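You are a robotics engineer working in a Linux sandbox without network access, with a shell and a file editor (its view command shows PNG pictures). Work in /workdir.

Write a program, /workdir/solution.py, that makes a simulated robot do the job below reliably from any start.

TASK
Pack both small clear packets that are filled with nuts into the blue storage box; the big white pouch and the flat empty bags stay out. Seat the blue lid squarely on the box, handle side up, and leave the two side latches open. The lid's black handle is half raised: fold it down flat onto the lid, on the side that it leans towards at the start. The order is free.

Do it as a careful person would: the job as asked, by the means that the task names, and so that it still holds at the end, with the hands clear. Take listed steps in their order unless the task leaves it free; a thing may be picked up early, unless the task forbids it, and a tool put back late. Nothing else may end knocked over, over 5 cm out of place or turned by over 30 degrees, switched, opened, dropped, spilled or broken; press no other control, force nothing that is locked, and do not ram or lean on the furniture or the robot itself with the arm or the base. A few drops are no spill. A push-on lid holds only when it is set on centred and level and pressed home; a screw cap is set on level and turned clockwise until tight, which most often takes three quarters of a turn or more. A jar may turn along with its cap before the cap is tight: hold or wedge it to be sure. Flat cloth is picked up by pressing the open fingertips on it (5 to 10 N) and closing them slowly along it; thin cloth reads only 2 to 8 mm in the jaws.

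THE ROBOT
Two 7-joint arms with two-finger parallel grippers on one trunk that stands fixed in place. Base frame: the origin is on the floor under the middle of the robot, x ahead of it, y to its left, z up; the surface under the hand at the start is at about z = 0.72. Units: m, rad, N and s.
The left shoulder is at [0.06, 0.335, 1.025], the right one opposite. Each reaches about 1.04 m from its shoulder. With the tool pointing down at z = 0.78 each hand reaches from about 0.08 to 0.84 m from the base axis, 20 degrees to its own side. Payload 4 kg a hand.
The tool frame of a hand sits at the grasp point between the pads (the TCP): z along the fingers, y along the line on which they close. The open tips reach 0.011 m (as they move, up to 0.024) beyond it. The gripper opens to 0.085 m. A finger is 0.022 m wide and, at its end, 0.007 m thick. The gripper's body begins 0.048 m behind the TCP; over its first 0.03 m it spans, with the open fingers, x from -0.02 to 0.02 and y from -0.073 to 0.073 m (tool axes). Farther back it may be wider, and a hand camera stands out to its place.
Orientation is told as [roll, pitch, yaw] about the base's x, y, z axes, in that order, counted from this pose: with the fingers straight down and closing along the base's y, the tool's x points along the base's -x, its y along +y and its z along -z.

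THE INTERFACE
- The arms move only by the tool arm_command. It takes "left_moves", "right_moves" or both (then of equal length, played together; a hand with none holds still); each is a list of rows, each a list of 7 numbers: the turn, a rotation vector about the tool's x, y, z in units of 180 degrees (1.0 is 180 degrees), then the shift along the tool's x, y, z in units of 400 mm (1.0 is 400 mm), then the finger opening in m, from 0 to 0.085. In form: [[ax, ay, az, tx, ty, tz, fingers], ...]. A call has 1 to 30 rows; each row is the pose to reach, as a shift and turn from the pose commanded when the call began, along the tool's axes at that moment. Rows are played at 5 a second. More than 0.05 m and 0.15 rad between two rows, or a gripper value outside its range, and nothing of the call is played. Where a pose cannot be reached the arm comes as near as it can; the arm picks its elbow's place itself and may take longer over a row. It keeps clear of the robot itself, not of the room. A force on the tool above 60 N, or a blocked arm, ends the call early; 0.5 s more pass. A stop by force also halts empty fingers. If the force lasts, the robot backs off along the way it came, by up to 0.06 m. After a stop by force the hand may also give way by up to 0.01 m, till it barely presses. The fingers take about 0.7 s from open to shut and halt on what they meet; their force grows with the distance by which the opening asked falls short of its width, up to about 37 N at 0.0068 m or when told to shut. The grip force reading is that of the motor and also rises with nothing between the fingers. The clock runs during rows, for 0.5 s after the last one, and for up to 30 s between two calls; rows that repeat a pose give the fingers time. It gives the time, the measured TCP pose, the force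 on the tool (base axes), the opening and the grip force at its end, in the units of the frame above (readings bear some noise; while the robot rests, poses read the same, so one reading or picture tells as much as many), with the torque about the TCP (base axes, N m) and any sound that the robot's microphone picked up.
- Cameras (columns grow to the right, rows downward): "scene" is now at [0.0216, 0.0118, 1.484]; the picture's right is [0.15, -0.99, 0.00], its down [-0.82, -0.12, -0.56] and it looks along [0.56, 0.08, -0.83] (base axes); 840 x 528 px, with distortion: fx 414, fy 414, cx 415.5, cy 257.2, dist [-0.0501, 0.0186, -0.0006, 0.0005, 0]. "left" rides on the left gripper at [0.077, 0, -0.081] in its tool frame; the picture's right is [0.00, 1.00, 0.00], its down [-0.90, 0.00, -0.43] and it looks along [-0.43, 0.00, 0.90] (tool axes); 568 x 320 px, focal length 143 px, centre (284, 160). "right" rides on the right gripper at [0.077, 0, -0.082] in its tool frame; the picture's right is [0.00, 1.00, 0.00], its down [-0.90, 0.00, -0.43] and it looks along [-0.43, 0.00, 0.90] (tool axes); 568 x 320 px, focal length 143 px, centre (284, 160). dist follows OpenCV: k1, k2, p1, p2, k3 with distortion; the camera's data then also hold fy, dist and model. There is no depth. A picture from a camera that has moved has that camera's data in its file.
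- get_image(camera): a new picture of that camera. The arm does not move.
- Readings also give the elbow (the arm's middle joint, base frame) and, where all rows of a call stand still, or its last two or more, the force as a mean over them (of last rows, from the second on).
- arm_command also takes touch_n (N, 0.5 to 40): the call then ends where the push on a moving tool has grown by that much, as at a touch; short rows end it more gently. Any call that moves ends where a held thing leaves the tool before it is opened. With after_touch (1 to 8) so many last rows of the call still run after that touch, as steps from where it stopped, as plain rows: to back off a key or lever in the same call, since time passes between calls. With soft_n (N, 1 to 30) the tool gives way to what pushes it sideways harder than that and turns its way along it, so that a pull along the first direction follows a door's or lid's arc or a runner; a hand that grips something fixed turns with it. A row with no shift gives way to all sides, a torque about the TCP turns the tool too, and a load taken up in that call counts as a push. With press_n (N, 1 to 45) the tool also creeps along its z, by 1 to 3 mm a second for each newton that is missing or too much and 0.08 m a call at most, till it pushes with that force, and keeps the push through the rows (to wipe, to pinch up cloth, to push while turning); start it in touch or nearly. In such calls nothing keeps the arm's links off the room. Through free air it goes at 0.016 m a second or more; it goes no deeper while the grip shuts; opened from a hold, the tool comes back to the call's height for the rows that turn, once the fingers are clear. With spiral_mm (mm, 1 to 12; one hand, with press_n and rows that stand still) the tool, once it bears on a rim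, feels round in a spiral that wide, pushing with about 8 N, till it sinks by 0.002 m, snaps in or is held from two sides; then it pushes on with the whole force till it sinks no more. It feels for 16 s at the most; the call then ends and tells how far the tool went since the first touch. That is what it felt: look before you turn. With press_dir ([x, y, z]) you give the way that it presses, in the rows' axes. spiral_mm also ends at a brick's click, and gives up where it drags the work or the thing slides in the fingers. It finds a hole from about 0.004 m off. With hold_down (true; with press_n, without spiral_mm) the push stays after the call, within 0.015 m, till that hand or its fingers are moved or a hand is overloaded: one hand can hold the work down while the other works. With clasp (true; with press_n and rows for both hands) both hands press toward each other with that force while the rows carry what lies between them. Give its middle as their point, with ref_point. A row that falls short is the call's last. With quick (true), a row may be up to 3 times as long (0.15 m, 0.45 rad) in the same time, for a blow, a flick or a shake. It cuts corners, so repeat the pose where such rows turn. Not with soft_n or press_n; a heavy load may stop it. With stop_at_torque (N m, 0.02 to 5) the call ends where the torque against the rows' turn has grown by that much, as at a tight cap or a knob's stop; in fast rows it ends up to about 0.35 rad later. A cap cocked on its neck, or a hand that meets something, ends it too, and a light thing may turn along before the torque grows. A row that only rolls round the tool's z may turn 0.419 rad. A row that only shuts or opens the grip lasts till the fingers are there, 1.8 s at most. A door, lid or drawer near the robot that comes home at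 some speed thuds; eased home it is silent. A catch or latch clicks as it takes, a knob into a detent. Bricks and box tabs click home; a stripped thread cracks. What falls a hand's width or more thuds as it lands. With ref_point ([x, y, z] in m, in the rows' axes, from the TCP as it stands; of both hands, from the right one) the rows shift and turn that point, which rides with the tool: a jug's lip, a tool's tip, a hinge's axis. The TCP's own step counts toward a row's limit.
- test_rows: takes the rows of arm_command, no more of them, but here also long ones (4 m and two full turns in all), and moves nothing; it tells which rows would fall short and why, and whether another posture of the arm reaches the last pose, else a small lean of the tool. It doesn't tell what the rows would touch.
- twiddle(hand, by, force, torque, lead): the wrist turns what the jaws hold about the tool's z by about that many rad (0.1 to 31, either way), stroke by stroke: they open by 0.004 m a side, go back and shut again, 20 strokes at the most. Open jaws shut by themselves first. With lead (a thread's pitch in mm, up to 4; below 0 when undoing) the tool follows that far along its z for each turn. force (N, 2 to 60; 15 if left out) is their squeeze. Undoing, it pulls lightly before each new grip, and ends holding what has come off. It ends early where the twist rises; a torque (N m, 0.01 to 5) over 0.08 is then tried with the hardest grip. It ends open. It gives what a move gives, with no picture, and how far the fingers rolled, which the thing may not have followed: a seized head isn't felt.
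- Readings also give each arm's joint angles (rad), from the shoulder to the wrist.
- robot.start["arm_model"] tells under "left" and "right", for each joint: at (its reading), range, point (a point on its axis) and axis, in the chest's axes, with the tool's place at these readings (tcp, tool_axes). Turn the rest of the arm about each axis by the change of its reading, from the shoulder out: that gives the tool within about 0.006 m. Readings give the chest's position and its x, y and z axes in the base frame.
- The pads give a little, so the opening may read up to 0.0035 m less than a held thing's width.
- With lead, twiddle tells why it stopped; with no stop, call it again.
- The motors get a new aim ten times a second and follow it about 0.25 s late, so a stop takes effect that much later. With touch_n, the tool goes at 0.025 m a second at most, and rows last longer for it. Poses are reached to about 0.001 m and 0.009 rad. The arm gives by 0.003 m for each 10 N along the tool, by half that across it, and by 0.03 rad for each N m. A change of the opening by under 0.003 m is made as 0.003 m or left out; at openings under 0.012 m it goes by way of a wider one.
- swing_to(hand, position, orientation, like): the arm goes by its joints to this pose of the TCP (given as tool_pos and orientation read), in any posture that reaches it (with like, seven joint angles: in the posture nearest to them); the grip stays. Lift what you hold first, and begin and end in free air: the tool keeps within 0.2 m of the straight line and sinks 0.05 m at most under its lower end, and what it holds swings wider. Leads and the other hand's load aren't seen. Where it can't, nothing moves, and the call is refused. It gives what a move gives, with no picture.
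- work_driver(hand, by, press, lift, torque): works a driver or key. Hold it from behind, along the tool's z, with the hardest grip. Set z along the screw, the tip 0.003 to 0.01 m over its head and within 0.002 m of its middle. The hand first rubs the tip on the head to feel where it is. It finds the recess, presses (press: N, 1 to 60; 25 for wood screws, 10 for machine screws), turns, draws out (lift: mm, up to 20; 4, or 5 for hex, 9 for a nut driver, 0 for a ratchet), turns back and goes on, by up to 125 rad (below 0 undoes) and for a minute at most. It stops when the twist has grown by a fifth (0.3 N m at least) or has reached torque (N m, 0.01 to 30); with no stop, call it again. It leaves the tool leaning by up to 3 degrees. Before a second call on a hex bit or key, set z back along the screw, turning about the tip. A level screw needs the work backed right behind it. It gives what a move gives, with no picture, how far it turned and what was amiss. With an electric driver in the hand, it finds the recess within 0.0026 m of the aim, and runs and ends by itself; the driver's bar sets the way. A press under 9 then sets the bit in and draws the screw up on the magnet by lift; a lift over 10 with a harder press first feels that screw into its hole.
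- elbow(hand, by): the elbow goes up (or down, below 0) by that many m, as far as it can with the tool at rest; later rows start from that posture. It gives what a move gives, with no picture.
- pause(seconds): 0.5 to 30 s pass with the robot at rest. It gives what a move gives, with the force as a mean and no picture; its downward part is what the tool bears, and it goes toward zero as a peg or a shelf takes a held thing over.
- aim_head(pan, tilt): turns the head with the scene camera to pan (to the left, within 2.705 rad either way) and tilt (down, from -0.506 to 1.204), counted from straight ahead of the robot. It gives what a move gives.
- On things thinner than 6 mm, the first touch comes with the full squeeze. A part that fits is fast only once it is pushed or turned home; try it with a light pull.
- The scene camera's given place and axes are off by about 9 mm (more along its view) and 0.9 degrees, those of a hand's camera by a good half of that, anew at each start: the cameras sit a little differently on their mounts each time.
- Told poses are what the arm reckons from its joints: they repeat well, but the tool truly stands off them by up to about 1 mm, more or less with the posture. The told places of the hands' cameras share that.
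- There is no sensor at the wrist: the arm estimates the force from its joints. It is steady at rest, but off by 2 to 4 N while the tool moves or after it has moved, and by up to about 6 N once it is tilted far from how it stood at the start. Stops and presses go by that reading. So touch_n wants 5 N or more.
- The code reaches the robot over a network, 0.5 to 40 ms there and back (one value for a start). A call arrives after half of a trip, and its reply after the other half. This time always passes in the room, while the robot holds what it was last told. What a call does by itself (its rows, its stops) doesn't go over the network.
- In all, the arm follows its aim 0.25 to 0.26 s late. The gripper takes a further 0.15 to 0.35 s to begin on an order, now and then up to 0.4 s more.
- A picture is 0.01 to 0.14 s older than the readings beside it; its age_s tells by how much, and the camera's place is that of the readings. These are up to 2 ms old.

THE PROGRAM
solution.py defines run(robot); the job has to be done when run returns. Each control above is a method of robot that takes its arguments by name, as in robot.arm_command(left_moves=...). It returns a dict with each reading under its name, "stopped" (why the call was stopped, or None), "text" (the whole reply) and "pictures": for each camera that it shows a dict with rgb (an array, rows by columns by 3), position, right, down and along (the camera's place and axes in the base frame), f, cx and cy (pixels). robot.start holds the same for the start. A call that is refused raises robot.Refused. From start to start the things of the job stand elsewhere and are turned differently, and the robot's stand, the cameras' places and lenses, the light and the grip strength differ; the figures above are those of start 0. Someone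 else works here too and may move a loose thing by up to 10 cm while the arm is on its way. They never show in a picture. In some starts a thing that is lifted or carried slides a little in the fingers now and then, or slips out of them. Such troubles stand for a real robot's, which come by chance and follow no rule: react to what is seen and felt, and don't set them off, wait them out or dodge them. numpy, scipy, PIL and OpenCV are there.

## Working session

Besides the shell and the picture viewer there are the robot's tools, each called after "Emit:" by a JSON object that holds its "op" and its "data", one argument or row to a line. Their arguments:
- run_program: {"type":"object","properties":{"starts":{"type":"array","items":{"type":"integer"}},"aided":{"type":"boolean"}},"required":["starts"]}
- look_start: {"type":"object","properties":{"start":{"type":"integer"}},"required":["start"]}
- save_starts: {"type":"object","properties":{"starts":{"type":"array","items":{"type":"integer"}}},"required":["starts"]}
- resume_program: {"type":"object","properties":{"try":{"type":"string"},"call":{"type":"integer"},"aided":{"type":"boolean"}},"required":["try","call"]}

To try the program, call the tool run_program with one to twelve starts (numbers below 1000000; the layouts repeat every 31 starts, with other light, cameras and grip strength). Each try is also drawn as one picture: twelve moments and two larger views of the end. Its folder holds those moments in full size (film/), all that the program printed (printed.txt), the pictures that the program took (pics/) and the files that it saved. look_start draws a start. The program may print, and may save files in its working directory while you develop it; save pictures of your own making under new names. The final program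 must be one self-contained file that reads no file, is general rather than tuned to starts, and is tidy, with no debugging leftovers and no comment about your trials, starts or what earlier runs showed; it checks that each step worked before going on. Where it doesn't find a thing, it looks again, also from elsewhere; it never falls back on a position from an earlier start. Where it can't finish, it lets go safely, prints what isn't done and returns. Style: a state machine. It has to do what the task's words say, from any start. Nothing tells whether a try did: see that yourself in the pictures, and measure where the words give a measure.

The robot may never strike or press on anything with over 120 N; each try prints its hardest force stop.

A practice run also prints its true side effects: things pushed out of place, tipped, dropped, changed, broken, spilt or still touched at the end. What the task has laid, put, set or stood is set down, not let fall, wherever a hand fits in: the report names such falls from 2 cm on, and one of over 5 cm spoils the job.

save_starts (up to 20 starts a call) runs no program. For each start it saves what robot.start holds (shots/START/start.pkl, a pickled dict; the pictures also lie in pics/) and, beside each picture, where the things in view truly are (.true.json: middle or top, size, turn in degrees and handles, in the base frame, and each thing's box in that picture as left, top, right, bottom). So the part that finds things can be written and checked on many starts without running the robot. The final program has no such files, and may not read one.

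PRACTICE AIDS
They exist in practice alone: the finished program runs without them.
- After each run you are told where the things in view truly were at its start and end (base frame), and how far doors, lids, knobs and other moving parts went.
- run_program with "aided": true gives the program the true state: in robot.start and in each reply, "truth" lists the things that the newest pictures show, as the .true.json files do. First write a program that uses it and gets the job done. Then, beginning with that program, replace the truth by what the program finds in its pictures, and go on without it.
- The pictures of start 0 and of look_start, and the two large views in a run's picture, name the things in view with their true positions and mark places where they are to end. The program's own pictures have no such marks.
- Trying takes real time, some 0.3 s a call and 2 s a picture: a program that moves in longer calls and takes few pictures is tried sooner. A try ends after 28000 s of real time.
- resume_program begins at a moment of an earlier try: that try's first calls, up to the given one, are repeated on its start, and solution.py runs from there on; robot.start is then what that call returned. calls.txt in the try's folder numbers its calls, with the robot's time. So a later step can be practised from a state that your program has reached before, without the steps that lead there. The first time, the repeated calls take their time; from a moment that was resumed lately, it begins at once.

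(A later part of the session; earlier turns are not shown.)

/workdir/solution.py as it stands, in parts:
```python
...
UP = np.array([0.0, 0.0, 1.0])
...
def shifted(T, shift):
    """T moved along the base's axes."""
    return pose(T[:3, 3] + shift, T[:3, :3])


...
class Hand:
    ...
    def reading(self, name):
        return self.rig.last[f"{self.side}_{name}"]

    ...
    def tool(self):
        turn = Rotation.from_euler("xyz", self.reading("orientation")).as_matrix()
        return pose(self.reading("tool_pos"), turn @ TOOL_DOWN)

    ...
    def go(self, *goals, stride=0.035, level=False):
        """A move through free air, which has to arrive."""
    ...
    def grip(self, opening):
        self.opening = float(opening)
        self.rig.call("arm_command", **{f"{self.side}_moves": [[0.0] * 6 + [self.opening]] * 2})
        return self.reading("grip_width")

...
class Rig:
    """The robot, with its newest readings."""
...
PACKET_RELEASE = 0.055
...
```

```bash
cd /workdir; cat src/10_geometry.py src/20_hand.py; cat dev/x_cycle.py
```

```text
"""Packs the two nut packets into the blue box, seats the lid on it and folds the lid's handle flat.

The job is a state machine (class Job):

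    SURVEY -> MEASURE_BOX -> SURVEY
    SURVEY -> PICK_PACKET -> PACK_PACKET -> CHECK_BOX -> SURVEY        for each packet
    SURVEY -> PICK_LID -> REST_LID -> SURVEY                           if no grip suits both ends of the way
    SURVEY -> PICK_LID -> SEAT_LID -> CHECK_LID
    CHECK_LID -> LEAN_HANDLE or FOLD_HANDLE -> CHECK_LID -> DONE

A step whose check fails raises Trouble; RECOVER then sets down what is held and looks at the table anew.
Box and lid are found by their blue outlines, the packets by the nuts behind their film.
"""

import copy
import functools
import itertools
from collections import namedtuple
from enum import Enum, auto

import cv2
import numpy as np
from scipy import ndimage
from scipy.spatial.transform import Rotation

# ---------------------------------------------------------------- geometry
# A pose is a 4 x 4 matrix in the base frame.  Units: m, rad, N.

TABLE_Z = 0.72
UP = np.array([0.0, 0.0, 1.0])
TOOL_DOWN = np.diag([-1.0, 1.0, -1.0])


def unit(v):
    return np.asarray(v, float) / np.linalg.norm(v, axis=-1, keepdims=True)


def rot(vector):
    return cv2.Rodrigues(np.asarray(vector, float))[0]


def rotvec(matrix):
    return Rotation.from_matrix(matrix).as_rotvec()


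def wrap(angle, period=2 * np.pi):
    return (angle + period / 2) % period - period / 2


def pose(position, axes=np.eye(3)):
    T = np.eye(4)
    T[:3, :3], T[:3, 3] = axes, position
    return T


def flat_pose(x, y, z, yaw):
    return pose([x, y, z], rot(yaw * UP))


def inverse(T):
    return pose(-T[:3, :3].T @ T[:3, 3], T[:3, :3].T)


def apply(T, points):
    return np.asarray(points, float) @ T[:3, :3].T + T[:3, 3]


def shifted(T, shift):
    """T moved along the base's axes."""
    return pose(T[:3, 3] + shift, T[:3, :3])


def at_height(T, z):
    return shifted(T, (z - T[2, 3]) * UP)


def nudged(T, step):
    """T moved and turned along its own axes."""
    return T @ pose(step[:3], rot(step[3:]))


def yaw_of(T):
    return np.arctan2(T[1, 0], T[0, 0])


def tilt_of(T):
    return np.arccos(min(1.0, abs(T[2, 2])))


def gap(A, B):
    """Distance and angle between two poses."""
    return np.linalg.norm(A[:3, 3] - B[:3, 3]), np.linalg.norm(rotvec(A[:3, :3].T @ B[:3, :3]))


def heading(azimuth):
    return np.array([np.cos(azimuth), np.sin(azimuth)])


def tool_axes(yaw, lean=(0.0, 0.0)):
    """Fingers down, turned by yaw, then leant to point along the level vector lean (rad)."""
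    return rot([lean[1], -lean[0], 0.0]) @ rot(yaw * UP) @ TOOL_DOWN


def leaning(azimuth, tilt):
    """Fingers leant towards the azimuth by tilt, with the camera on the upper side."""
    return tool_axes(azimuth + np.pi, tilt * heading(azimuth))


def yaw_and_lean(T):
    """The inverse of tool_axes."""
    z = T[:3, 2]
    lean = z[:2] / max(np.hypot(*z[:2]), 1e-9) * np.arccos(np.clip(-z[2], -1, 1))
    return yaw_of(rot([-lean[1], lean[0], 0.0]) @ T[:3, :3] @ TOOL_DOWN), lean


def outline_distance(x, y, half_x, half_y, radius):
    """Signed distance from a rounded rectangle, negative inside."""
    a, b = np.abs(x) - half_x + radius, np.abs(y) - half_y + radius
    return np.hypot(np.maximum(a, 0), np.maximum(b, 0)) + np.minimum(np.maximum(a, b), 0) - radius


def outline(half_x, half_y, radius, z, per_side=28, per_corner=4):
    """Points round a rounded rectangle at height z, and their outward normals."""
    points, normals = [], []
    corners = [np.array([sx * (half_x - radius), sy * (half_y - radius)])
               for sx, sy in ((1, -1), (1, 1), (-1, 1), (-1, -1))]
    for side in range(4):
        a, b = corners[side], corners[(side + 1) % 4]
        spots = [(a + (b - a) * t, side) for t in np.linspace(0, 1, per_side)]
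        spots += [(b, side + (k + 1) / (per_corner + 1)) for k in range(per_corner)]
        for centre, quarter in spots:
            normal = heading(quarter * np.pi / 2)
            points.append([*(centre + radius * normal), z])
            normals.append([*normal, 0.0])
    return np.array(points), np.array(normals)


# ---------------------------------------------------------------- arms

class Trouble(Exception):
    """A step did not go as planned."""


class Hand:
    """One arm: its readings, its reach and its moves."""

    ROLL_STOP = -0.25        # roll at which the last joint has its stop
    PARK = (0.38, 0.58, 1.01)
    POSTURE = (-0.65, 0.3, 0.0, 1.65, 0.0, 1.2, 1.1)    # of the parked arm, with room for every joint
    TRAVEL_Z = 0.95          # a hand this high clears everything on the table
    SETTLING_ROWS = 2

    def __init__(self, rig, side):
        self.rig, self.side = rig, side
        self.sign = 1 if side == "left" else -1
        model = rig.robot.start["arm_model"][side]
        points = np.array(model["point"])
        self.shoulder = points[1] + rig.robot.start["chest position"]
        self.length = np.linalg.norm(points[3] - points[1]) + np.linalg.norm(points[5] - points[3])
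        self.wrist_to_tcp = np.linalg.norm(points[5] - model["tcp"])
        self.opening = 0.085

    def reading(self, name):
        return self.rig.last[f"{self.side}_{name}"]

    @property
    def tool(self):
        turn = Rotation.from_euler("xyz", self.reading("orientation")).as_matrix()
        return pose(self.reading("tool_pos"), turn @ TOOL_DOWN)

    def wrist(self, T):
        return T[:3, 3] - self.wrist_to_tcp * T[:3, 2]

    def slack(self, T, shifts=0.0):
        """How much farther the wrist could stretch at the pose T, or at T moved by each of the shifts."""
        return self.length - np.linalg.norm(self.wrist(T) + shifts - self.shoulder, axis=-1)

    def drawn_in(self, T):
        """T, moved level towards the shoulder if it is too far out."""
        x, y, z = self.wrist(T) - self.shoulder
        excess = np.hypot(x, y) - np.sqrt(max((self.length - 0.008) ** 2 - z * z, 0))
        return shifted(T, -max(excess, 0) * unit([x, y, 0.0]))

    def bearing(self, position):
        return np.arctan2(position[1] - self.shoulder[1], position[0] - self.shoulder[0])

    def roll(self, T):
        """The tool's turn from the wrist's stop, 0 to 2 pi; near pi the camera is on the far side."""
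        bearing = self.bearing(self.wrist(T))
        return (self.sign * (yaw_and_lean(T)[0] - bearing) - self.ROLL_STOP) % (2 * np.pi)

    def roll_room(self, T):
        return np.pi - abs(self.roll(T) - np.pi)

    def turn(self, A, B):
        """The change of yaw from A to B that does not pass the wrist's stop."""
        short = wrap(yaw_and_lean(B)[0] - yaw_and_lean(A)[0])
        return short + 2 * np.pi * round((self.sign * (self.roll(B) - self.roll(A)) - short) / (2 * np.pi))

    def between(self, A, B, stride, level=False):
        """Poses from A to B; with level the hand turns about the vertical, so its load stays level."""
        (yaw, lean_a), lean_b = yaw_and_lean(A), yaw_and_lean(B)[1]
        distance, angle = gap(A, B)
        turn = self.turn(A, B) if angle > 0.3 else wrap(yaw_and_lean(B)[0] - yaw)
        spin = turn if level else 0.0
        lean_b = rot(-spin * UP)[:2, :2] @ lean_b
        sweep = np.hypot(turn, np.linalg.norm(lean_b - lean_a))
        count = int(np.ceil(max(distance / stride, sweep / min(0.125, 5 * stride), 1)))
        return [pose(A[:3, 3] + t * (B[:3, 3] - A[:3, 3]),
                     rot(t * spin * UP) @ tool_axes(yaw + t * (turn - spin), lean_a + t * (lean_b - lean_a)))
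                for t in np.arange(1, count + 1) / count]

    def route(self, goals, stride, level=False):
        ends = [self.tool] + [self.drawn_in(goal) for goal in goals]
        return [self.drawn_in(T) for A, B in zip(ends, ends[1:]) for T in self.between(A, B, stride, level)]

    def rows(self, poses):
        start = inverse(self.tool)
        return {f"{self.side}_moves": [[*(rotvec(S[:3, :3]) / np.pi).tolist(), *(S[:3, 3] / 0.4).tolist(), self.opening]
                                       for S in (start @ T for T in poses)]}

    def play(self, poses, **options):
        """Runs through the poses; returns why the arm stopped early, or None."""
        for first in range(0, len(poses), 30):
            stopped = self.rig.call("arm_command", **self.rows(poses[first:first + 30]), **options)["stopped"]
            if stopped:
                return stopped
        return None

    def still_ahead(self, poses):
        return poses[np.argmin([gap(T, self.tool)[0] + 0.1 * gap(T, self.tool)[1] for T in poses]):]

    def go(self, *goals, stride=0.035, level=False):
        """A move through free air, which has to arrive."""
        poses = self.route(goals, stride, level)
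        for _ in range(2):
            stopped = self.play(poses + poses[-1:] * self.SETTLING_ROWS)
            distance, angle = gap(self.tool, poses[-1])
            if not stopped and distance < 0.015 and angle < 0.06:
                return
            harmless = not stopped or (self.opening > 0 and "left the tool" in stopped)    # open fingers lose nothing
            if not harmless:
                break
            poses = self.still_ahead(poses)
        raise Trouble(f"the {self.side} hand did not arrive: {stopped or 'it fell short'}")

    def travel(self, goal, **options):
        """Goes to the goal, over the things on the table unless it is close by."""
        distance, angle = gap(self.tool, goal)
        over = [at_height(T, self.TRAVEL_Z) for T in (self.tool, goal) if T[2, 3] < self.TRAVEL_Z]
        self.go(*(over if distance > 0.025 or angle > 0.2 else []), goal, **options)

    def feel(self, *goals, force=7.0, stride=0.005):
        """A slow move that ends at a touch.  The force is an estimate, so an early touch has to recur."""
        poses, touch = self.route(goals, stride), None
        while self.play(poses, touch_n=force):
            poses = self.still_ahead(poses)[1:]
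            if len(poses) * stride < 0.012 or (touch is not None and gap(touch, self.tool)[0] < 0.004):
                break
            touch = self.tool

    def grip(self, opening):
        self.opening = float(opening)
        self.rig.call("arm_command", **{f"{self.side}_moves": [[0.0] * 6 + [self.opening]] * 2})
        return self.reading("grip_width")

    def park(self):
        """Takes the hand out of the way, and unwinds the arm if its posture has drifted."""
        position = np.array(self.PARK) * [1, self.sign, 1]
        yaw = wrap(self.bearing(position) + self.sign * 2.0)
        if np.linalg.norm(self.tool[:3, 3] - position) > 0.02:
            lifted = at_height(self.tool, max(self.tool[2, 3], self.TRAVEL_Z))
            self.play(self.route([lifted, pose(position, tool_axes(yaw))], 0.035))
        if np.abs(np.subtract(self.reading("joint angles"), self.POSTURE)).max() > 1.0 and self.tool[2, 3] > self.TRAVEL_Z:
            self.rig.call("swing_to", hand=self.side, position=position.tolist(), orientation=[0.0, 0.0, yaw],
                          like=list(self.POSTURE))
        if np.linalg.norm(self.tool[:3, 3] - position) > 0.05:
            raise Trouble(f"the {self.side} hand cannot get out of the way")


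class Rig:
    """The robot, with its newest readings."""

    def __init__(self, robot):
        self.robot, self.last = robot, robot.start
        self.hands = [Hand(self, "left"), Hand(self, "right")]
        self.balance = {camera: white_balance(data["rgb"]) for camera, data in robot.start["pictures"].items()}

    def call(self, name, **arguments):
        try:
            reply = getattr(self.robot, name)(**arguments)
        except self.robot.Refused as refusal:
            raise Trouble(f"{name} was refused: {refusal}")
        if "left_tool_pos" in reply:
            self.last = reply
        return reply

    def picture(self, camera):
        return Picture(camera, self.call("get_image", camera=camera)["pictures"][camera], self.balance[camera])



import time
def run(robot):
    job = Job(robot); rig = job.rig; rng = np.random.default_rng(int(robot.start['left_tool_pos'][0] * 1e4)); log = open('log.txt', 'w')
    def P(*a): print(*a, file=log, flush=True)
    def packets(cam='left'):
        t = robot.get_image(camera=cam)['truth']; t = t['things'] if isinstance(t, dict) else t
        return [np.array(x['centre']) for x in t if x['name'] == 'nut packet']
    hp = Job.holds_packet; forces = []
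    def holds(self, hand):
        f = np.mean([rig.call("pause", seconds=0.5)[f"{hand.side}_grasp_force"] for _ in range(3)]); forces.append(f)
        P('   f %.2f w %.4f' % (f, hand.reading('grip_width'))); return f > 0.6
    Job.holds_packet = holds
    rig.call("aim_head", pan=0.0, tilt=0.85); job.survey(); job.measure_box()
    n = cling = trouble = 0; t0 = time.time()
    for k in range(30):
        try:
            job.survey(); hand = job.box_hand
            found = job.loose_packets(job.overview, 0.02, Scene.TABLE, 0.62)
            job.packet = found[-1] if k != 29 else found[0]
            job.pick_packet(); held = job.load.held
            job.scene.look_at(hand, job.scene.top("box"))
            rel = job.packet_release(); hand.go(at_height(rel, hand.TRAVEL_Z))
            near = [p for p in packets() if p[2] > 0.8]
            P(k, 'carried', np.round(held[:3, 3], 3), [np.round(apply(inverse(hand.tool), p), 3) for p in near])
            if not job.holds_packet(hand): raise Trouble('lost, truly %s' % bool(near))
            place = flat_pose(rng.uniform(0.33, 0.43), rng.uniform(0.0, 0.2), TABLE_Z + 0.012, 0)
            T = pose(place[:3, 3], leaning(rng.uniform(-1.0, 1.0), rng.uniform(0, 0.2))); T = shifted(T, -T[:3, :3] @ held[:3, 3])
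            hand.travel(shifted(T, 0.06 * UP)); hand.feel(T); hand.grip(PACKET_RELEASE); job.load = None
            hand.go(shifted(hand.tool, 0.03 * UP), stride=0.01); hand.go(shifted(hand.tool, 0.03 * UP))
            z = [p[2] for p in packets() if np.linalg.norm(p[:2] - place[:2, 3]) < 0.08]; n += 1
            P(k, 'released', z)
            if z and max(z) > 0.76: cling += 1; P('CLING')
        except Trouble as e:
            trouble += 1; P(k, 'TROUBLE', e); job.dead_ends = []
            try: job.let_go()
            except Trouble as e: P('again', e)
        except IndexError: P(k, 'none found'); break
    print('n', n, 'cling', cling, 'trouble', trouble, 'forces', np.round(np.percentile(forces, [0, 5, 10, 50, 100]), 2))
```

```bash
cd /workdir; cat src/50_planning.py src/60_scene.py src/40_packets.py
```

```text
# ---------------------------------------------------------------- planning

WIDE = 0.085               # openings of the fingers
PACKET_OPENING = 0.076
PACKET_PINCH = 0.01        # holds a packet without crushing it
PACKET_RELEASE = 0.055
HANDLE_OPENING = 0.03
HANDLE_CAGE = 0.015
MIN_SLACK = 0.012          # how far from full stretch an arm stays
MIN_ROLL_ROOM = 0.3        # how far from its stop a wrist stays
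MIN_SPAN = 0.27            # how far from its shoulder
MIN_WRIST_X = 0.11         # and how far ahead of the trunk
APPROACH = 0.06            # length of the straight way to a grip
ARM_GIVE = 0.0003          # m for each newton
BOX_FLOOR = 0.005
BOX_LATCHES = (0.168, 0.036, 0.005)
SEAT_HEIGHT = 0.113        # of the seated lid's foot above the box's foot

Grip = namedtuple("Grip", "cost hand held target")    # held: the thing's pose in the tool's frame


def tip_reach(opening):
    """How far the fingertips stand out beyond the TCP."""
    return np.interp(opening, [0.0, 0.03, 0.05, 0.085], [0.024, 0.023, 0.0195, 0.011])


def block_edges(low, high, step=0.018):
    axes = [np.linspace(a, b, int((b - a) / step) + 2) for a, b in zip(low, high)]
    points = np.array(list(itertools.product(*axes)))
    return points[np.sum((points == low) | (points == high), axis=1) >= 2]


def hand_points(opening):
    """Points on the edges of blocks that hold the hand, in the tool's frame."""
    blocks = [(-0.018, 0.018, opening / 2 + 0.03, -0.045, -0.02),                    # the fingers' links
              (-0.02, 0.02, 0.065 + 1.6 * opening ** 2, -0.095, -0.045),             # knuckles
              (-0.042, 0.042, 0.033, -0.14, -0.088),                                 # body
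              (-0.058, -0.03, 0.025, -0.125, -0.081),                                # camera clamp
              (0.06, 0.105, 0.022, -0.125, -0.073),                                  # camera
              (-0.046, 0.075, 0.045, -0.22, -0.135)]                                 # wrist
    fingers = block_edges((-0.011, -opening / 2 - 0.009, -0.02), (0.011, opening / 2 + 0.009, tip_reach(opening)), 0.008)
    return np.vstack([fingers] + [block_edges((x0, -y, z0), (x1, y, z1)) for x0, x1, y, z0, z1 in blocks])


def wall_clearance(place, points, rim, height, lip, taper, ears=None):
    """The least distance of a set of points from an open container's walls and the ears at its rim."""
    x, y, z = np.moveaxis(apply(inverse(place), points), -1, 0)
    narrowing = lip + taper * np.clip(1 - z / height, 0, 1)
    inside = -outline_distance(x, y, rim[0] - narrowing, rim[1] - narrowing, 0.016)
    outside = np.minimum(outline_distance(x, y, *rim), outline_distance(x, y, *(ears or rim)))
    aside, above = np.maximum(inside, outside), z - height
    return np.where(above > 0, np.hypot(above, np.maximum(aside, 0)), aside).min(-1)


def box_clearance(box, points):
    return wall_clearance(box, points, BOX_RIM, BOX_HEIGHT, 0.01, 0.0155, BOX_LATCHES)


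def tub_clearance(tub, points):
    return np.inf if tub is None else wall_clearance(tub, points, TUB_RIM, TUB_HEIGHT, 0.005, 0.009)


def level_shifts(half, step):
    shifts = plane_grid((0, 0), half, step).reshape(-1, 2)
    return np.column_stack([shifts, np.zeros(len(shifts))])


def within_limits(hand, T):
    """Whether the arm can come to the pose along the tool, neither stretched out nor folded up."""
    wrist = hand.wrist(T) - APPROACH * T[:3, 2]
    cramped = wrist[0] < MIN_WRIST_X or np.linalg.norm(wrist - hand.shoulder) < MIN_SPAN
    return not cramped and hand.slack(T) > MIN_SLACK and hand.roll_room(T) > MIN_ROLL_ROOM


def least_tilt(hand, make_pose, slack=MIN_SLACK):
    """The first pose make_pose(tilt) that the hand reaches."""
    for tilt in np.radians(np.arange(0, 66, 2.5)):
        if hand.slack(make_pose(tilt)) > slack:
            return make_pose(tilt)
    raise Trouble(f"a place is out of the {hand.side} hand's reach")


def plan_packet_grip(hand, packet, box, tub, offset):
    """The tool's pose that pinches a packet, offset from its middle towards the camera; across it where there is room."""
    body = hand_points(PACKET_OPENING) + [0.0, 0.0, tip_reach(0.0) - tip_reach(PACKET_OPENING)]
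    shifts = level_shifts((0.018, 0.018), 0.006)
    options = []
    for askew, tilt in itertools.product(np.radians(np.arange(0, 360, 15)), np.radians(np.arange(-15, 41, 5))):
        azimuth = yaw_of(packet) + askew
        axes = leaning(azimuth, tilt)
        aside = offset * np.cos(wrap(askew, np.pi)) ** 2 * heading(azimuth)
        T = pose(np.append(packet[:2, 3] + aside, TABLE_Z + 0.011 * abs(np.sin(tilt))) - tip_reach(0.0) * axes[:, 2], axes)
        if within_limits(hand, T):
            options.append((abs(tilt) + 0.3 * (tilt < 0) + 0.2 * abs(hand.roll(T) - np.pi) + 1.5 * abs(wrap(askew, np.pi)), T))
    best_cost, best = np.inf, None
    for cost, T in sorted(options, key=lambda option: option[0]):
        if cost < best_cost:
            points = apply(T, body) + shifts[:, None]
            tight = np.maximum(0.014 - box_clearance(box, points), 0) + np.maximum(0.008 - tub_clearance(tub, points), 0)
            costs = cost + 40 * np.linalg.norm(shifts, axis=1) + 150 * tight
            if costs.min() < best_cost:
                best_cost, best = costs.min(), shifted(T, shifts[np.argmin(costs)])
    if best is None:
        raise Trouble("a packet is out of reach")
    return best


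def plan_release(hand, box, held, floor):
    """Brings a held packet as close as can be to the height floor in the box; gives the height left and the tool's pose."""
    body = hand_points(PACKET_RELEASE)
    packet = apply(held, block_edges(-PACKET_HALF, PACKET_HALF, 0.04))
    spots = level_shifts((0.07, 0.04), 0.01) @ box[:3, :3].T
    best_cost, best = np.inf, (np.inf, None)
    for tilt, swing in itertools.product(np.radians(np.arange(0, 61, 5)), np.radians(np.arange(-75, 76, 15))):
        axes = leaning(hand.bearing(box[:3, 3]) + swing, tilt)
        for fall in np.arange(0, 0.07, 0.004):
            cost = fall + 0.015 * tilt + 0.002 * abs(swing)
            if cost > best_cost:
                break
            T = pose(np.append(box[:2, 3], floor + PACKET_HALF[2] + fall) - axes @ held[:3, 3], axes)
            if min(apply(T, body)[:, 2].min() + 0.002, apply(T, packet)[:, 2].min() + 0.012) < floor:
                continue
            shifts = spots[hand.slack(T, spots) > MIN_SLACK]
            shifts = shifts[box_clearance(box, apply(T, packet) + shifts[:, None]) > 0.003]
            if len(shifts):
                clearance = box_clearance(box, apply(T, body) + shifts[:, None])
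                costs = cost + 0.6 * np.maximum(0.015 - clearance, 0) + 0.03 * np.linalg.norm(shifts, axis=1)
                costs[clearance < 0.005] = np.inf
                if costs.min() < best_cost:
                    best_cost, best = costs.min(), (fall, shifted(T, shifts[np.argmin(costs)]))
    return best


@functools.lru_cache(maxsize=4)
def handle_grips(angle):
    """Poses of the tool in the lid's frame that grip the handle's bar, each with a cost, the cheapest first."""
    body, grips = hand_points(HANDLE_OPENING), []
    for tilt in np.radians(np.arange(0, 61, 5)):
        for azimuth, flip in itertools.product(np.radians(np.arange(0, 360 if tilt else 1, 10)), (-1, 1)):
            z = np.append(np.sin(tilt) * heading(azimuth), -np.cos(tilt))
            y = flip * unit(np.cross([1.0, 0.0, 0.0], z))
            axes = np.column_stack([np.cross(y, z), y, z])
            for depth, along in itertools.product((0.006, 0.012), (0.0, -0.015 * np.sign(z[0]))):
                T = pose(handle_point(angle, along) - depth * z, axes)
                camera_height = apply(T, [0.077, 0.0, -0.081])[2]
                if camera_height > 0.09 and apply(T, body)[:, 2].min() > LID_HEIGHT + 0.001:
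                    awkward = 0.2 * abs(z[1]) + 40 * (depth - 0.006) + 25 * abs(along)
                    grips.append((tilt + awkward - 2 * (camera_height - 0.13), T))
    return sorted(grips, key=lambda grip: grip[0])


def plan_lid_grip(hands, lid, angle, box, targets):
    """The best way to take the lid by its handle and set it down at one of the targets; its cost is infinite if none is."""
    body, best = hand_points(HANDLE_OPENING), Grip(np.inf, None, None, None)
    approach = np.vstack([body, body - [0, 0, 0.04]])
    for (cost, grip), hand, target in itertools.product(handle_grips(angle), hands, targets):
        if cost > best.cost:
            break
        start, end = lid @ grip, target @ grip
        slack = hand.slack(end, 0.03 * UP)    # some of it is used up if the lid turns in the fingers
        if slack > MIN_SLACK and within_limits(hand, start) and within_limits(hand, end):
            cost += 0.06 * abs(hand.turn(start, end)) + 4 * max(0.03 - hand.slack(start), 0) + 6 * max(0.05 - slack, 0)
            if cost < best.cost and box_clearance(box, apply(start, approach)) > 0.012:
                best = Grip(cost, hand, inverse(grip), target)
    return best


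def seats_on(box):
    return [box @ flat_pose(0, 0, SEAT_HEIGHT, yaw) for yaw in (0, np.pi)]


def way_out(lid, box):
    """The least level shift after which the lid can rise clear of the box's rim and latches."""
    if lid[2, 3] > TABLE_Z + 0.08:
        return np.zeros(3)
    rim = apply(at_height(lid, TABLE_Z + BOX_HEIGHT), LID.rings[-1])
    shifts = level_shifts((0.08, 0.08), 0.01)
    tight = np.maximum(0.015 - box_clearance(box, rim + shifts[:, None]), 0)
    return shifts[np.argmin(np.linalg.norm(shifts, axis=1) + 20 * tight + 0.2 * shifts[:, 0])]


def fingertips_on(point, azimuth, tilt):
    """The tool's pose at which the shut fingertips bear on a point from above."""
    axes = leaning(azimuth, tilt)
    bearing_point = [-0.011 * min(tilt / 0.5, 1.0) * 0.7, 0.0, tip_reach(0.0)]
    return pose(point - axes @ bearing_point, axes)


# ---------------------------------------------------------------- keeping track

class Scene:
    """What is known of box, lid and handle.  The lid's +y is the side to which the handle leant at first."""

    TABLE = ((0.66, 0.0), (0.44, 0.55))    # middle and half size of the area that is searched
    SHAPES = {"box": BOX, "lid": LID}
    STANDING = {"box": [0.03, 0.03, 0.001, 0.002, 0.002, 0.2], "lid": [0.03, 0.03, 0.002, 0.012, 0.012, 0.2]}
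    PERCHED = [0.03, 0.03, 0.03, 0.15, 0.15, 0.2]

    def __init__(self, rig):
        self.rig, self.tracker = rig, Tracker()
        self.known = set()
        self.handle = None

    @property
    def box(self):
        return self.tracker.poses["box"]

    @property
    def lid(self):
        return self.tracker.poses["lid"]

    def picture(self, camera):
        return self.tracker.aim(self.rig.picture(camera))

    def look_at(self, hand, point, roll=np.pi, distance=0.12):
        """A picture from the hand's camera, with the point near its middle and clear of the fingers."""
        bearing = hand.bearing(point)

        def view(tilt):
            axes = tool_axes(bearing + hand.sign * (roll + hand.ROLL_STOP), tilt * heading(bearing))
            T = pose(point - axes @ [0.03, 0.0, distance], axes)
            return at_height(T, max(T[2, 3], point[2] + 0.75 * distance, 0.89))

        hand.travel(least_tilt(hand, view, 0.02))
        return self.picture(hand.side)

    def overviews(self):
        """Pictures of the table, each from another place."""
        for hand in self.rig.hands:
            hand.park()
        yield self.picture("scene")
        for hand in self.rig.hands:
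            for x in (0.5, 0.8):
                yield self.look_at(hand, np.array([x, 0.15 * hand.sign, TABLE_Z]), distance=0.26)
            hand.park()

    def plausible(self, fit):
        """An outline alone could be the box's rim, so the lid also has to show its handle."""
        return fit.support > 0.45 and (fit.name == "box" or handle_angle([fit.picture], fit.place)[1] > 0.15)

    def candidates(self, picture, name, area):
        """Groups of fits, the likelier places first."""
        shape, old = self.SHAPES[name], self.tracker.poses[name]
        levels = [(TABLE_Z, self.STANDING[name])]
        if name == "lid":
            levels += [(TABLE_Z + height, self.PERCHED) for height in (SEAT_HEIGHT, 0.04, 0.08)]
        if name in self.known:
            spread = self.PERCHED if old[2, 3] > TABLE_Z + 0.01 else self.STANDING[name]
            still = self.tracker.fit(picture, name, shape, reach=0.02)
            nudge = self.tracker.fit(picture, name, shape, old, spread, reach=0.02)
            yield [nudge if nudge.support > still.support + 0.08 else still]
        for z, spread in levels:
            guesses = [guess @ flat_pose(0, 0, 0, np.pi * (abs(wrap(yaw_of(guess) - yaw_of(old))) > np.pi / 2))
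                       for guess in search_blue(picture, shape, z, *area)]
            yield [self.tracker.fit(picture, name, shape, guess, spread, reach=0.02) for guess in guesses]

    def locate(self, picture, name, area=None):
        """Finds box or lid in a picture, by default near its last place; returns whether it was found."""
        best = None
        for fits in self.candidates(picture, name, area or (self.tracker.poses[name][:2, 3], (0.14, 0.14))):
            for fit in sorted(fits, key=lambda fit: -fit.support):
                if fit.support > (best.support + 0.08 if best else 0) and self.plausible(fit):
                    best = fit
            if best and best.support > 0.7:
                break
        if best is None:
            return False
        if name == "lid" and name not in self.known and handle_angle([picture], best.place)[0] > np.pi / 2:
            best = self.tracker.fit(picture, name, LID, best.place @ flat_pose(0, 0, 0, np.pi), self.STANDING[name])
        self.tracker.accept(best)
        self.known.add(name)
        if name == "lid":
            self.handle = handle_angle([picture], self.lid)[0]
        return True

    def update(self, picture, name):
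        """Finds a thing again; returns how far its rim has moved."""
        before = self.tracker.poses[name]
        if not self.locate(picture, name):
            raise Trouble(f"the {name} is not where it was")
        distance, angle = gap(before, self.tracker.poses[name])
        return distance + 0.12 * angle

    def top(self, name):
        return apply(self.tracker.poses[name], [0, 0, self.SHAPES[name].sizes[0][3]])

    def inspect(self, hand, name, aslant=False):
        """Measures box or lid from two sides, which also shows how the hand's camera sits.
        With aslant, a third view across the handle shows how high its bar stands."""
        views = [(np.zeros(3), 2.0), (np.zeros(3), 3.9)]
        if aslant:
            across = self.lid[:3, 1] * np.sign(self.lid[:3, 1] @ (hand.shoulder - self.lid[:3, 3]))
            roll = hand.roll(pose(self.top(name) + 0.14 * across, tool_axes(yaw_of(self.lid))))
            views.append((0.14 * across, np.pi + wrap(roll - np.pi, np.pi)))
        pictures = []
        for shift, roll in sorted(views, key=lambda view: view[1]):
            pictures.append(self.look_at(hand, self.top(name) + shift, roll))
            self.update(pictures[-1], name)
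        if name == "lid":
            self.handle = handle_angle([self.tracker.aim(picture) for picture in pictures], self.lid)[0]

    def measure_held_lid(self, hand, held):
        """The lid's pose in the tool's frame; it may have slid along its handle.
        Each camera sees only part of it, so either may take the lead."""
        pictures, trials = [self.picture(hand.side), self.picture("scene")], []
        for slide, order in itertools.product((0.0, -0.022, 0.022, -0.044, 0.044), (pictures, pictures[::-1])):
            tracker, support = copy.deepcopy(self.tracker), 0.0
            tracker.expect("lid", hand.tool @ held @ pose([slide, 0, 0]), [0.008, 0.008, 0.008, 0.1, 0.1, 0.05])
            for picture in order:
                fit = tracker.fit(picture, "lid", LID, reach=0.006 if support else 0.02)
                if fit.support > 0.25:
                    tracker.accept(fit)
                    support += fit.support
            trials.append((support - 0.05 * bool(slide), tracker))
        support, tracker = max(trials, key=lambda trial: trial[0])
        if support < 0.45:
            raise Trouble("the lid is not in the hand as it should be")
        self.tracker = tracker
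        return inverse(hand.tool) @ self.lid

    def lid_up(self):
        """Whether the lid lies as high as only the box can hold it."""
        return self.lid[2, 3] > TABLE_Z + 0.08

    def lid_seated(self):
        """Whether the lid's foot is below the box's rim all round, which it is only when it sits square."""
        return self.lid_up() and apply(self.lid, LID.rings[-1])[:, 2].max() < TABLE_Z + SEAT_HEIGHT + 0.004


PACKET_HALF = np.array([0.0475, 0.0325, 0.01])    # a packet's x runs along its length
TUB_HEIGHT = 0.055
TUB_RIM = (0.0855, 0.0595, 0.018)

Sighting = namedtuple("Sighting", "place score")


def ramp(value, low, high):
    return np.clip((value - low) / (high - low), 0, 1)


def nuts_and_film(colours, cell, dark):
    """Per pixel, 0 to 1: is it a nut behind film, is it bare film.  dark is the table's level."""
    r, g, b = np.moveaxis(cv2.GaussianBlur(colours, (0, 0), 0.0015 / cell), -1, 0)
    pale = ramp(np.minimum(g, b) / dark, 1.5, 2.0)
    yellow = cv2.morphologyEx(np.maximum(g - b, 0), cv2.MORPH_TOPHAT, np.ones((round(0.06 / cell) | 1,) * 2))
    nuts = ramp(yellow / (b + 10), 0.05, 0.12) * ramp((r - g) / (b + 10), 0.02, 0.06)
    vivid = ramp((g - b) / (b + 10), 0.45, 0.6)    # print, not nuts behind milky film
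    return pale * nuts * (1 - vivid) - vivid, pale * ramp(np.abs(r - b) / (b + 10), 0.2, 0.12)


def mean_over(image, inside, outside=None):
    """For each place of the masks on the image: the mean under one, less the mean under the other."""
    kernel = inside / inside.sum() - (0 if outside is None else outside / outside.sum())
    return cv2.filter2D(image, -1, kernel.astype(np.float32))


def sides(local, half, corner):
    """For each side of a rectangle, the distance outward from it; infinite beyond the side's ends."""
    for axis, sign in itertools.product((0, 1), (-1, 1)):
        yield np.where(np.abs(local[..., 1 - axis]) < half[1 - axis] - corner, sign * local[..., axis] - half[axis], np.inf)


def best_places(rate, size, grid, z, allowed, turns):
    """Slides and turns a template over the grid; rate(local) scores it at every point for one turn."""
    cell = grid[1, 0, 0] - grid[0, 0, 0]
    patch = plane_grid((0, 0), (size, size), cell)
    yaws = np.arange(turns) * np.pi / turns
    score = np.array([rate(patch @ rot(yaw * UP)[:2, :2]) * allowed for yaw in yaws])
    best = score.max(0)
    return [Sighting(flat_pose(*grid[i, j], z, yaws[np.argmax(score[:, i, j])]), best[i, j])
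            for i, j in peaks(best, 4, round(0.08 / cell))]


def find_packets(picture, z, centre, half, cell=0.002):
    """Packets near the level z, best first: pale patches of a packet's size with nuts in their middle."""
    grid = plane_grid(centre, np.add(half, 0.08), cell)
    colours, covered = picture.from_above(grid, z)
    if not covered.any():
        return []
    darkest = cv2.medianBlur(colours, 3).min(-1)
    nuts, film = nuts_and_film(colours, cell, np.percentile(darkest[covered], 30) + 3)
    pale = np.log(darkest + 10)

    def rate(local):
        edges = np.mean([np.tanh(mean_over(pale, (out < 0) & (out > -0.012), (out > 0) & (out < 0.007)) / 0.3)
                         for out in sides(local, PACKET_HALF - 0.002, 0.001)], axis=0)
        depth = -outline_distance(local[..., 0], local[..., 1], *PACKET_HALF[:2], 0.0)
        filled = mean_over(nuts, depth > 0.01) - mean_over(np.abs(nuts), (depth < 0.003) & (depth > -0.008))
        margin = mean_over(film, (depth > 0) & (depth < 0.012))
        return edges * np.tanh(np.maximum(filled, 0) / 0.15) * ramp(margin, 0.1, 0.45)

    return best_places(rate, 0.06, grid, z, covered & np.all(np.abs(grid - centre) <= half, axis=-1), 24)


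def find_tub(picture, centre, half=0.25, cell=0.002):
    """The clear tub's best place near centre, from the light line of its rim."""
    grid = plane_grid(centre, (half + 0.11, half + 0.11), cell)
    colours, covered = picture.from_above(grid, TABLE_Z + TUB_HEIGHT)
    pale = cv2.GaussianBlur(np.log(colours.min(-1) + 10), (0, 0), 0.001 / cell)
    line = ramp(cv2.morphologyEx(pale, cv2.MORPH_TOPHAT, cv2.getStructuringElement(cv2.MORPH_ELLIPSE, (7, 7))), 0.03, 0.12)

    def rate(local):
        out = outline_distance(local[..., 0], local[..., 1], *TUB_RIM)
        return mean_over(line, (out < 0) & (out > -0.004), (np.abs(out + 0.002) > 0.004) & (np.abs(out + 0.002) < 0.008))

    return best_places(rate, 0.11, grid, TABLE_Z, covered & np.all(np.abs(grid - centre) <= half, axis=-1), 90)[0]


def nuts_in_box(picture, box, cell=0.003):
    """The area of nuts that shows in the box, as a share of a packet's area."""
    grid = plane_grid((0, 0), BOX_FOOT[:2], cell)
    colours = picture.colours(picture.project(apply(box, np.dstack([grid, np.full(grid.shape[:2], 0.02)]))))
    nuts = nuts_and_film(colours, cell, np.percentile(colours.min(-1), 20) + 3)[0]
    return np.maximum(nuts, 0).sum() * cell ** 2 / (4 * PACKET_HALF[0] * PACKET_HALF[1])


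def resting_places(picture, yaw, count=8):
    """Clear places on the table for the lid at this yaw, close to both arms, the best first.
    The tub hardly shows against the table, so it is sought by its rim."""
    cell, middle, margin = 0.005, np.array([0.41, -0.04]), 0.035
    grid = plane_grid(middle, (0.3, 0.42), cell)
    colours, covered = picture.from_above(grid, TABLE_Z)
    shade = np.log(cv2.medianBlur(colours, 5) + 10)
    bare = covered & (np.abs(shade - np.median(shade[covered], axis=0)).max(-1) < 0.4)
    tub = find_tub(picture, middle + [0.15, 0.05], 0.3).place
    in_tub = outline_distance(*np.moveaxis((grid - tub[:2, 3]) @ tub[:2, :2], -1, 0), *TUB_RIM) < 0
    patch = plane_grid((0, 0), (0.2, 0.2), cell) @ rot(yaw * UP)[:2, :2]
    room = outline_distance(patch[..., 0], patch[..., 1], *LID_RIM) < margin
    score = mean_over(bare.astype(np.float32), room) - 100 * mean_over(in_tub.astype(np.float32), room)
    score -= np.linalg.norm((grid - middle) * [1.0, 0.4], axis=-1)
    places = []
    for _ in range(count):
        spot = grid[np.unravel_index(np.argmax(score), score.shape)]
        places.append(flat_pose(*spot, TABLE_Z, yaw))
        score[np.linalg.norm(grid - spot, axis=-1) < 0.04] = -np.inf
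    return places
```

```bash
cd /workdir; ls runs | tail -20; for d in runs/033_start13 runs/033_start20 runs/033_start5; do echo $d; head -50 $d/log.txt | cut -c1-150; done
```

```text
024_start29
025_start44
026_start29
027_start44
028_start13
028_start20
028_start26
028_start30
028_start5
028_start7
029_start13
030_start5
031_start13
032_start5
033_start10
033_start13
033_start20
033_start22
033_start5
033_start7
runs/033_start13
   f 2.73 w 0.0096
0 carried [-0.006  0.     0.017] [array([-0.001,  0.   ,  0.017])]
   f 2.40 w 0.0096
0 released [np.float64(0.733)]
   f 3.73 w 0.0070
1 carried [-0.006  0.     0.017] [array([-0.005, -0.   ,  0.015])]
   f 3.70 w 0.0070
1 released [np.float64(0.733)]
   f 4.90 w 0.0067
2 carried [-0.006  0.     0.017] [array([-0.002,  0.001,  0.016])]
   f 4.00 w 0.0064
2 released [np.float64(0.733)]
   f 1.03 w 0.0099
3 carried [-0.006  0.     0.017] [array([-0.007, -0.001,  0.014])]
   f 0.87 w 0.0099
3 released [np.float64(0.732)]
   f 1.20 w 0.0093
4 carried [-0.006  0.     0.017] [array([-0.006, -0.001,  0.015])]
   f 1.10 w 0.0093
4 released [np.float64(0.732)]
   f 2.13 w 0.0067
5 carried [-0.006  0.     0.017] [array([-0.005,  0.   ,  0.016])]
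   f 1.97 w 0.0067
5 released [np.float64(0.733)]
   f 2.07 w 0.0077
6 carried [-0.006  0.     0.017] [array([-0.004,  0.   ,  0.011])]
   f 2.03 w 0.0077
6 released [np.float64(0.733)]
   f 3.27 w 0.0083
7 carried [-0.007  0.     0.02 ] [array([-0.009,  0.001,  0.017])]
   f 2.80 w 0.0080
7 released [np.float64(0.734)]
8 none found
runs/033_start20
   f 1.87 w 0.0099
0 carried [-0.007  0.     0.019] [array([-0.008,  0.002,  0.019])]
   f 1.87 w 0.0099
0 released [np.float64(0.732)]
   f 1.37 w 0.0096
1 carried [-0.006  0.     0.017] [array([-0.005,  0.001,  0.015])]
   f 1.00 w 0.0096
1 released [np.float64(0.732)]
   f 1.37 w 0.0104
2 carried [-0.006  0.     0.017] [array([-0.005,  0.   ,  0.017])]
   f 0.73 w 0.0104
2 released [np.float64(0.732)]
   f 1.23 w 0.0096
3 carried [-0.006  0.     0.017] [array([-0.005,  0.001,  0.015])]
   f 1.50 w 0.0096
3 released [np.float64(0.732)]
   f 1.33 w 0.0099
4 carried [-0.006  0.     0.017] [array([-0.006,  0.002,  0.015])]
   f 1.37 w 0.0099
4 released [np.float64(0.732)]
   f 1.27 w 0.0099
5 carried [-0.006  0.     0.017] [array([-0.006,  0.001,  0.016])]
   f 1.10 w 0.0099
5 released [np.float64(0.732)]
   f 1.90 w 0.0093
6 carried [-0.006  0.     0.017] [array([-0.004,  0.001,  0.015])]
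   f 1.70 w 0.0093
6 released [np.float64(0.733)]
   f 0.80 w 0.0104
7 carried [-0.006  0.     0.017] [array([-0.01 , -0.   ,  0.015])]
   f 0.70 w 0.0104
7 released [np.float64(0.732)]
   f 3.77 w 0.0064
8 carried [-0.006  0.     0.017] [array([-0.007,  0.001,  0.014])]
   f 3.87 w 0.0064
8 released [np.float64(0.732)]
   f 3.70 w 0.0064
9 carried [-0.006  0.     0.017] [array([-0.005, -0.   ,  0.015])]
   f 3.40 w 0.0064
9 released [np.float64(0.733)]
   f 0.27 w 0.0104
10 TROUBLE the packet did not come along
   f 0.40 w 0.0104
   f 2.23 w 0.0104
11 carried [-0.006  0.     0.017] [array([-0.003, -0.001,  0.012])]
   f 1.87 w 0.0104
11 released [np.float64(0.733)]
   f 4.03 w 0.0061
12 carried [-0.006  0.     0.017] [array([-0.005, -0.001,  0.015])]
   f 4.00 w 0.0061
runs/033_start5
   f 0.07 w 0.0091
0 TROUBLE the packet did not come along
   f 0.03 w 0.0091
   f 1.43 w 0.0099
1 carried [-0.032  0.     0.017] [array([-0.034, -0.002,  0.021])]
   f 1.33 w 0.0095
1 released [np.float64(0.73)]
   f 1.00 w 0.0084
2 carried [-0.032  0.     0.017] [array([-0.035, -0.   ,  0.022])]
   f 0.53 w 0.0080
2 TROUBLE lost, truly True
   f 0.67 w 0.0080
   f 0.07 w 0.0099
3 TROUBLE the packet did not come along
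   f 0.10 w 0.0099
   f 0.10 w 0.0095
4 TROUBLE the packet did not come along
   f 0.10 w 0.0095
   f 0.07 w 0.0099
5 TROUBLE the packet did not come along
   f 0.07 w 0.0099
   f 3.17 w 0.0080
6 carried [-0.031  0.     0.015] [array([-0.02 ,  0.001,  0.014])]
   f 2.90 w 0.0080
6 released [np.float64(0.733)]
   f 1.73 w 0.0087
7 carried [-0.032  0.     0.017] [array([-0.033, -0.007,  0.017])]
   f 2.00 w 0.0087
7 released [np.float64(0.732)]
   f 2.03 w 0.0087
8 carried [-0.032  0.     0.017] [array([-0.033, -0.004,  0.021])]
   f 1.53 w 0.0087
8 released [np.float64(0.731)]
   f 2.07 w 0.0091
9 carried [-0.032  0.     0.017] [array([-0.032,  0.001,  0.018])]
   f 1.57 w 0.0087
9 released [np.float64(0.731)]
   f 0.37 w 0.0103
10 TROUBLE the packet did not come along
   f 0.57 w 0.0103
11 none found
```

```bash
cd /workdir; cat dev/x_cling.py; cat build.sh; sed -n 20,30p runs/028_start13/calls.txt | cut -c1-160; sed -n 40,50p runs/028_start5/calls.txt | cut -c1-160; cat dev/debug.py
```

```text
def run(robot):
    robot.start.setdefault('pictures', {})
    for c in ('scene', 'left', 'right'):
        if c not in robot.start['pictures']: robot.start['pictures'][c] = robot.get_image(camera=c)['pictures'][c]
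    rig = Rig(robot); hand = rig.hands[0]; hand.opening = 0.0; R = hand.tool
    def look(tag):
        r = robot.get_image(camera='left'); t = r['truth']; t = t['things'] if isinstance(t, dict) else t
        print(tag, 'z%.3f' % hand.tool[2, 3], [x['centre'] for x in t if x['name'] == 'nut packet' and x['centre'][0] > 0.68])
    look('start')
    hand.grip(PACKET_RELEASE); look('open')
    rig.call('pause', seconds=2); look('wait')
    hand.go(shifted(R, 0.03 * UP), stride=0.01); look('lift')
    rig.call('pause', seconds=2); look('wait')
    up = hand.tool
    hand.play([shifted(up, d * UP) for d in (0.012, -0.012) * 3 + (0,)]); look('shake')
    hand.grip(0.07); look('wide')
    hand.grip(PACKET_RELEASE); look('narrow')
    hand.play([nudged(up, [0, 0, 0, 0, 0, a]) for a in (0.3, 0, -0.3, 0, 0.3, 0, -0.3, 0)]); look('twist')
    hand.go(shifted(R, 0.06 * UP), stride=0.01); look('lift')
    hand.go(shifted(R, 0.12 * UP), stride=0.01); look('lift')
#!/bin/bash
cd /workdir; cat src/[0-9]*.py > solution.py; [ "$1" = dev ] && cat dev/debug.py >> solution.py; python -m py_compile solution.py && wc -l solution.py
20 56.8 s arm_command
21 62.5 s arm_command
22 62.5 s get_image
23 64.7 s arm_command
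24 71.2 s arm_command
25 72.3 s arm_command
26 73.8 s arm_command
27 75.5 s arm_command
28 77.4 s arm_command
29 79.3 s arm_command
30 79.3 s get_image
40 116.8 s arm_command
41 120.7 s arm_command
42 120.7 s get_image
43 123.2 s arm_command
44 128.1 s arm_command
45 129.6 s arm_command
46 131.3 s arm_command
47 133.0 s arm_command
48 135.1 s arm_command
49 135.1 s get_image
50 140.4 s arm_command


# ======================= development wrapper =======================
import pickle, time
np.set_printoptions(precision=4, suppress=True, linewidth=170)
TRUTH = {}
def _truth(reply):
    t = reply.get('truth')
    if t:
        for x in (t['things'] if isinstance(t, dict) else t):
            TRUTH[x['name']] = x
        TRUTH['_all'] = t['things'] if isinstance(t, dict) else t
def _true_pose(name):
    t = TRUTH.get('storage box' if name == 'box' else 'storage box lid')
    if not t: return None
    return flat_pose(*t['centre'][:2], TABLE_Z if name == 'box' else t['centre'][2] - 0.01, np.radians(t['yaw']))
def _desc(T): return '(%.3f %.3f %.4f y%.1f t%.1f)' % (*T[:3, 3], np.degrees(yaw_of(T)), np.degrees(tilt_of(T)))
_N = [0]
_call = Rig.call
def call(self, name, **kw):
    before = self.last.get(kw.get('hand', '') + '_joint angles')
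    r = _call(self, name, **kw); _N[0] += 1; _truth(r)
    if name == 'arm_command':
        side = 'left' if 'left_moves' in kw else 'right'
        if r['stopped'] or 'touch_n' in kw or r[side + '_grasp_force'] > 0.2:
            print('   #%d %s %s F=%s w=%.4f g=%.1f stop=%s' % (_N[0], side, _desc(self.hands[side == 'right'].tool), np.round(r[side + '_contact_force'], 1), r[side + '_grip_width'], r[side + '_grasp_force'], str(r['stopped'])[8:260].replace('the force on the tool changed by as much as was asked','TOUCH')))
        j = np.array(r[side + '_joint angles']); lim = np.array([3.054, 2.199, 3.054, 2.53, 3.054, 2.042, 3.054])
        if (lim - np.abs(j)).min() < 0.15 or j[5] < 0.15 or j[1] < 0 or 'out of reach' in r['text']:
            print('   #%d JOINTS %s' % (_N[0], side), np.round(j, 2), 'elbow', np.round(r[side + '_elbow'], 2), _desc(self.hands[side == 'right'].tool), [l[60:170] for l in r['text'].splitlines() if 'out of reach' in l])
        for k in r:
            if 'sound' in k and r[k]: print('   #%d sound' % _N[0], r[k])
    if name == 'swing_to': print('SWING #%d' % _N[0], kw['hand'], np.round(before, 2), '->', np.round(r[kw['hand'] + '_joint angles'], 2), r['stopped'])
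    return r
Rig.call = call
_accept = Tracker.accept
def accept(self, fit):
    _accept(self, fit); G = _true_pose(fit.name); T = fit.place
    print('   #%d %s %s sup %.2f %s' % (_N[0], fit.picture.camera, fit.name, fit.support, _desc(T)), '' if G is None else 'err %.1f %.1f %.1f y%.1f' % (*(1000 * (T[:3, 3] - G[:3, 3])), np.degrees(wrap(yaw_of(T) - yaw_of(G), np.pi))))
Tracker.accept = accept
def _log(name, fmt):
    f = globals()[name]
    def g(*a, **k):
        r = f(*a, **k); print('   #%d %s' % (_N[0], name), fmt(r)); return r
    globals()[name] = g
_log('nuts_in_box', lambda r: np.round(r, 3))
_log('find_tub', lambda r: (_desc(r.place), round(float(r.score), 2)))
_log('find_packets', lambda r: [(_desc(p.place), round(float(p.score), 2)) for p in r if p.score > 0.3])
def _state(s):
    f = getattr(Job, s.name.lower())
    def g(self):
        h = TRUTH.get('storage box handle', {}).get('now')
        print('#%d t=%.0f %s' % (_N[0], self.rig.last['t'], s.name), 'handle %s/%s' % (None if self.scene.handle is None else round(np.degrees(self.scene.handle)), h), [(t['centre']) for t in TRUTH.get('_all', []) if t['name'] == 'nut packet'])
        return f(self)
    setattr(Job, s.name.lower(), g)
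for s in State:
    if s is not State.DONE: _state(s)
_lp = Job.lid_plan
def lid_plan(self, hands):
    p = _lp(self, hands); print('   plan', p.hand.side, 'cost %.2f' % p.cost, 'grip', _desc(self.scene.lid @ inverse(p.held)), 'to', _desc(p.target)); return p
Job.lid_plan = lid_plan
_pk = Job.pack_packet
def pack_packet(self):
    f, T = plan_release(self.load.hand, self.scene.box, self.load.held, self.packet_floor); print('   release fall %.3f' % f, T is not None and _desc(T), 'held', self.load.held[:3, 3]); return _pk(self)
Job.pack_packet = pack_packet
_run = run
def run(robot):
    import io, contextlib, traceback
    buf = io.StringIO(); t0 = time.process_time()
    with contextlib.redirect_stdout(buf):
        try:
            robot.start.setdefault('pictures', {})
            for c in ('scene', 'left', 'right'):
                if c not in robot.start['pictures']: robot.start['pictures'][c] = robot.get_image(camera=c)['pictures'][c]
            if robot.start['t'] > 100: Scene.lid_seated = lambda s: True; Job.MAX_TROUBLES = 2
            _truth(robot.start); _run(robot)
        except Exception: traceback.print_exc(file=buf)
    text = buf.getvalue(); open('log.txt', 'w').write(text)
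    print('\n'.join(l for l in text.splitlines() if l[:1] not in '# ')[-1200:]); print('calls', _N[0], 'cpu %.0f' % (time.process_time() - t0))
```

```bash
cd /workdir; cat > dev/x_pinch.py <<'EOF'


def run(robot):
    robot.start.setdefault('pictures', {})
    for c in ('scene', 'left', 'right'):
        if c not in robot.start['pictures']: robot.start['pictures'][c] = robot.get_image(camera=c)['pictures'][c]
    rig = Rig(robot); hand = rig.hands[0]; hand.opening = 0.0; R = hand.tool
    def look(tag):
        r = robot.get_image(camera='left'); t = r['truth']; t = t['things'] if isinstance(t, dict) else t
        print(tag, 'z%.3f w%.4f g%.1f' % (hand.tool[2, 3], hand.reading('grip_width'), hand.reading('grasp_force')), [x['centre'] for x in t if x['name'] == 'nut packet' and x['centre'][0] > 0.68])
    for k in range(3):
        hand.grip(PACKET_RELEASE)
        hand.go(shifted(R, 0.03 * UP), stride=0.01); hand.go(shifted(R, 0.04 * UP), stride=0.01); look('lift')
        w = hand.grip(0.0); look('pinch')
        if w < 0.0015: break
        hand.go(R, stride=0.01)
    hand.go(shifted(R, 0.12 * UP), stride=0.01); look('lift')
EOF
cat src/[0-9]*.py dev/x_pinch.py > solution.py
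```

```text
(no output)
```

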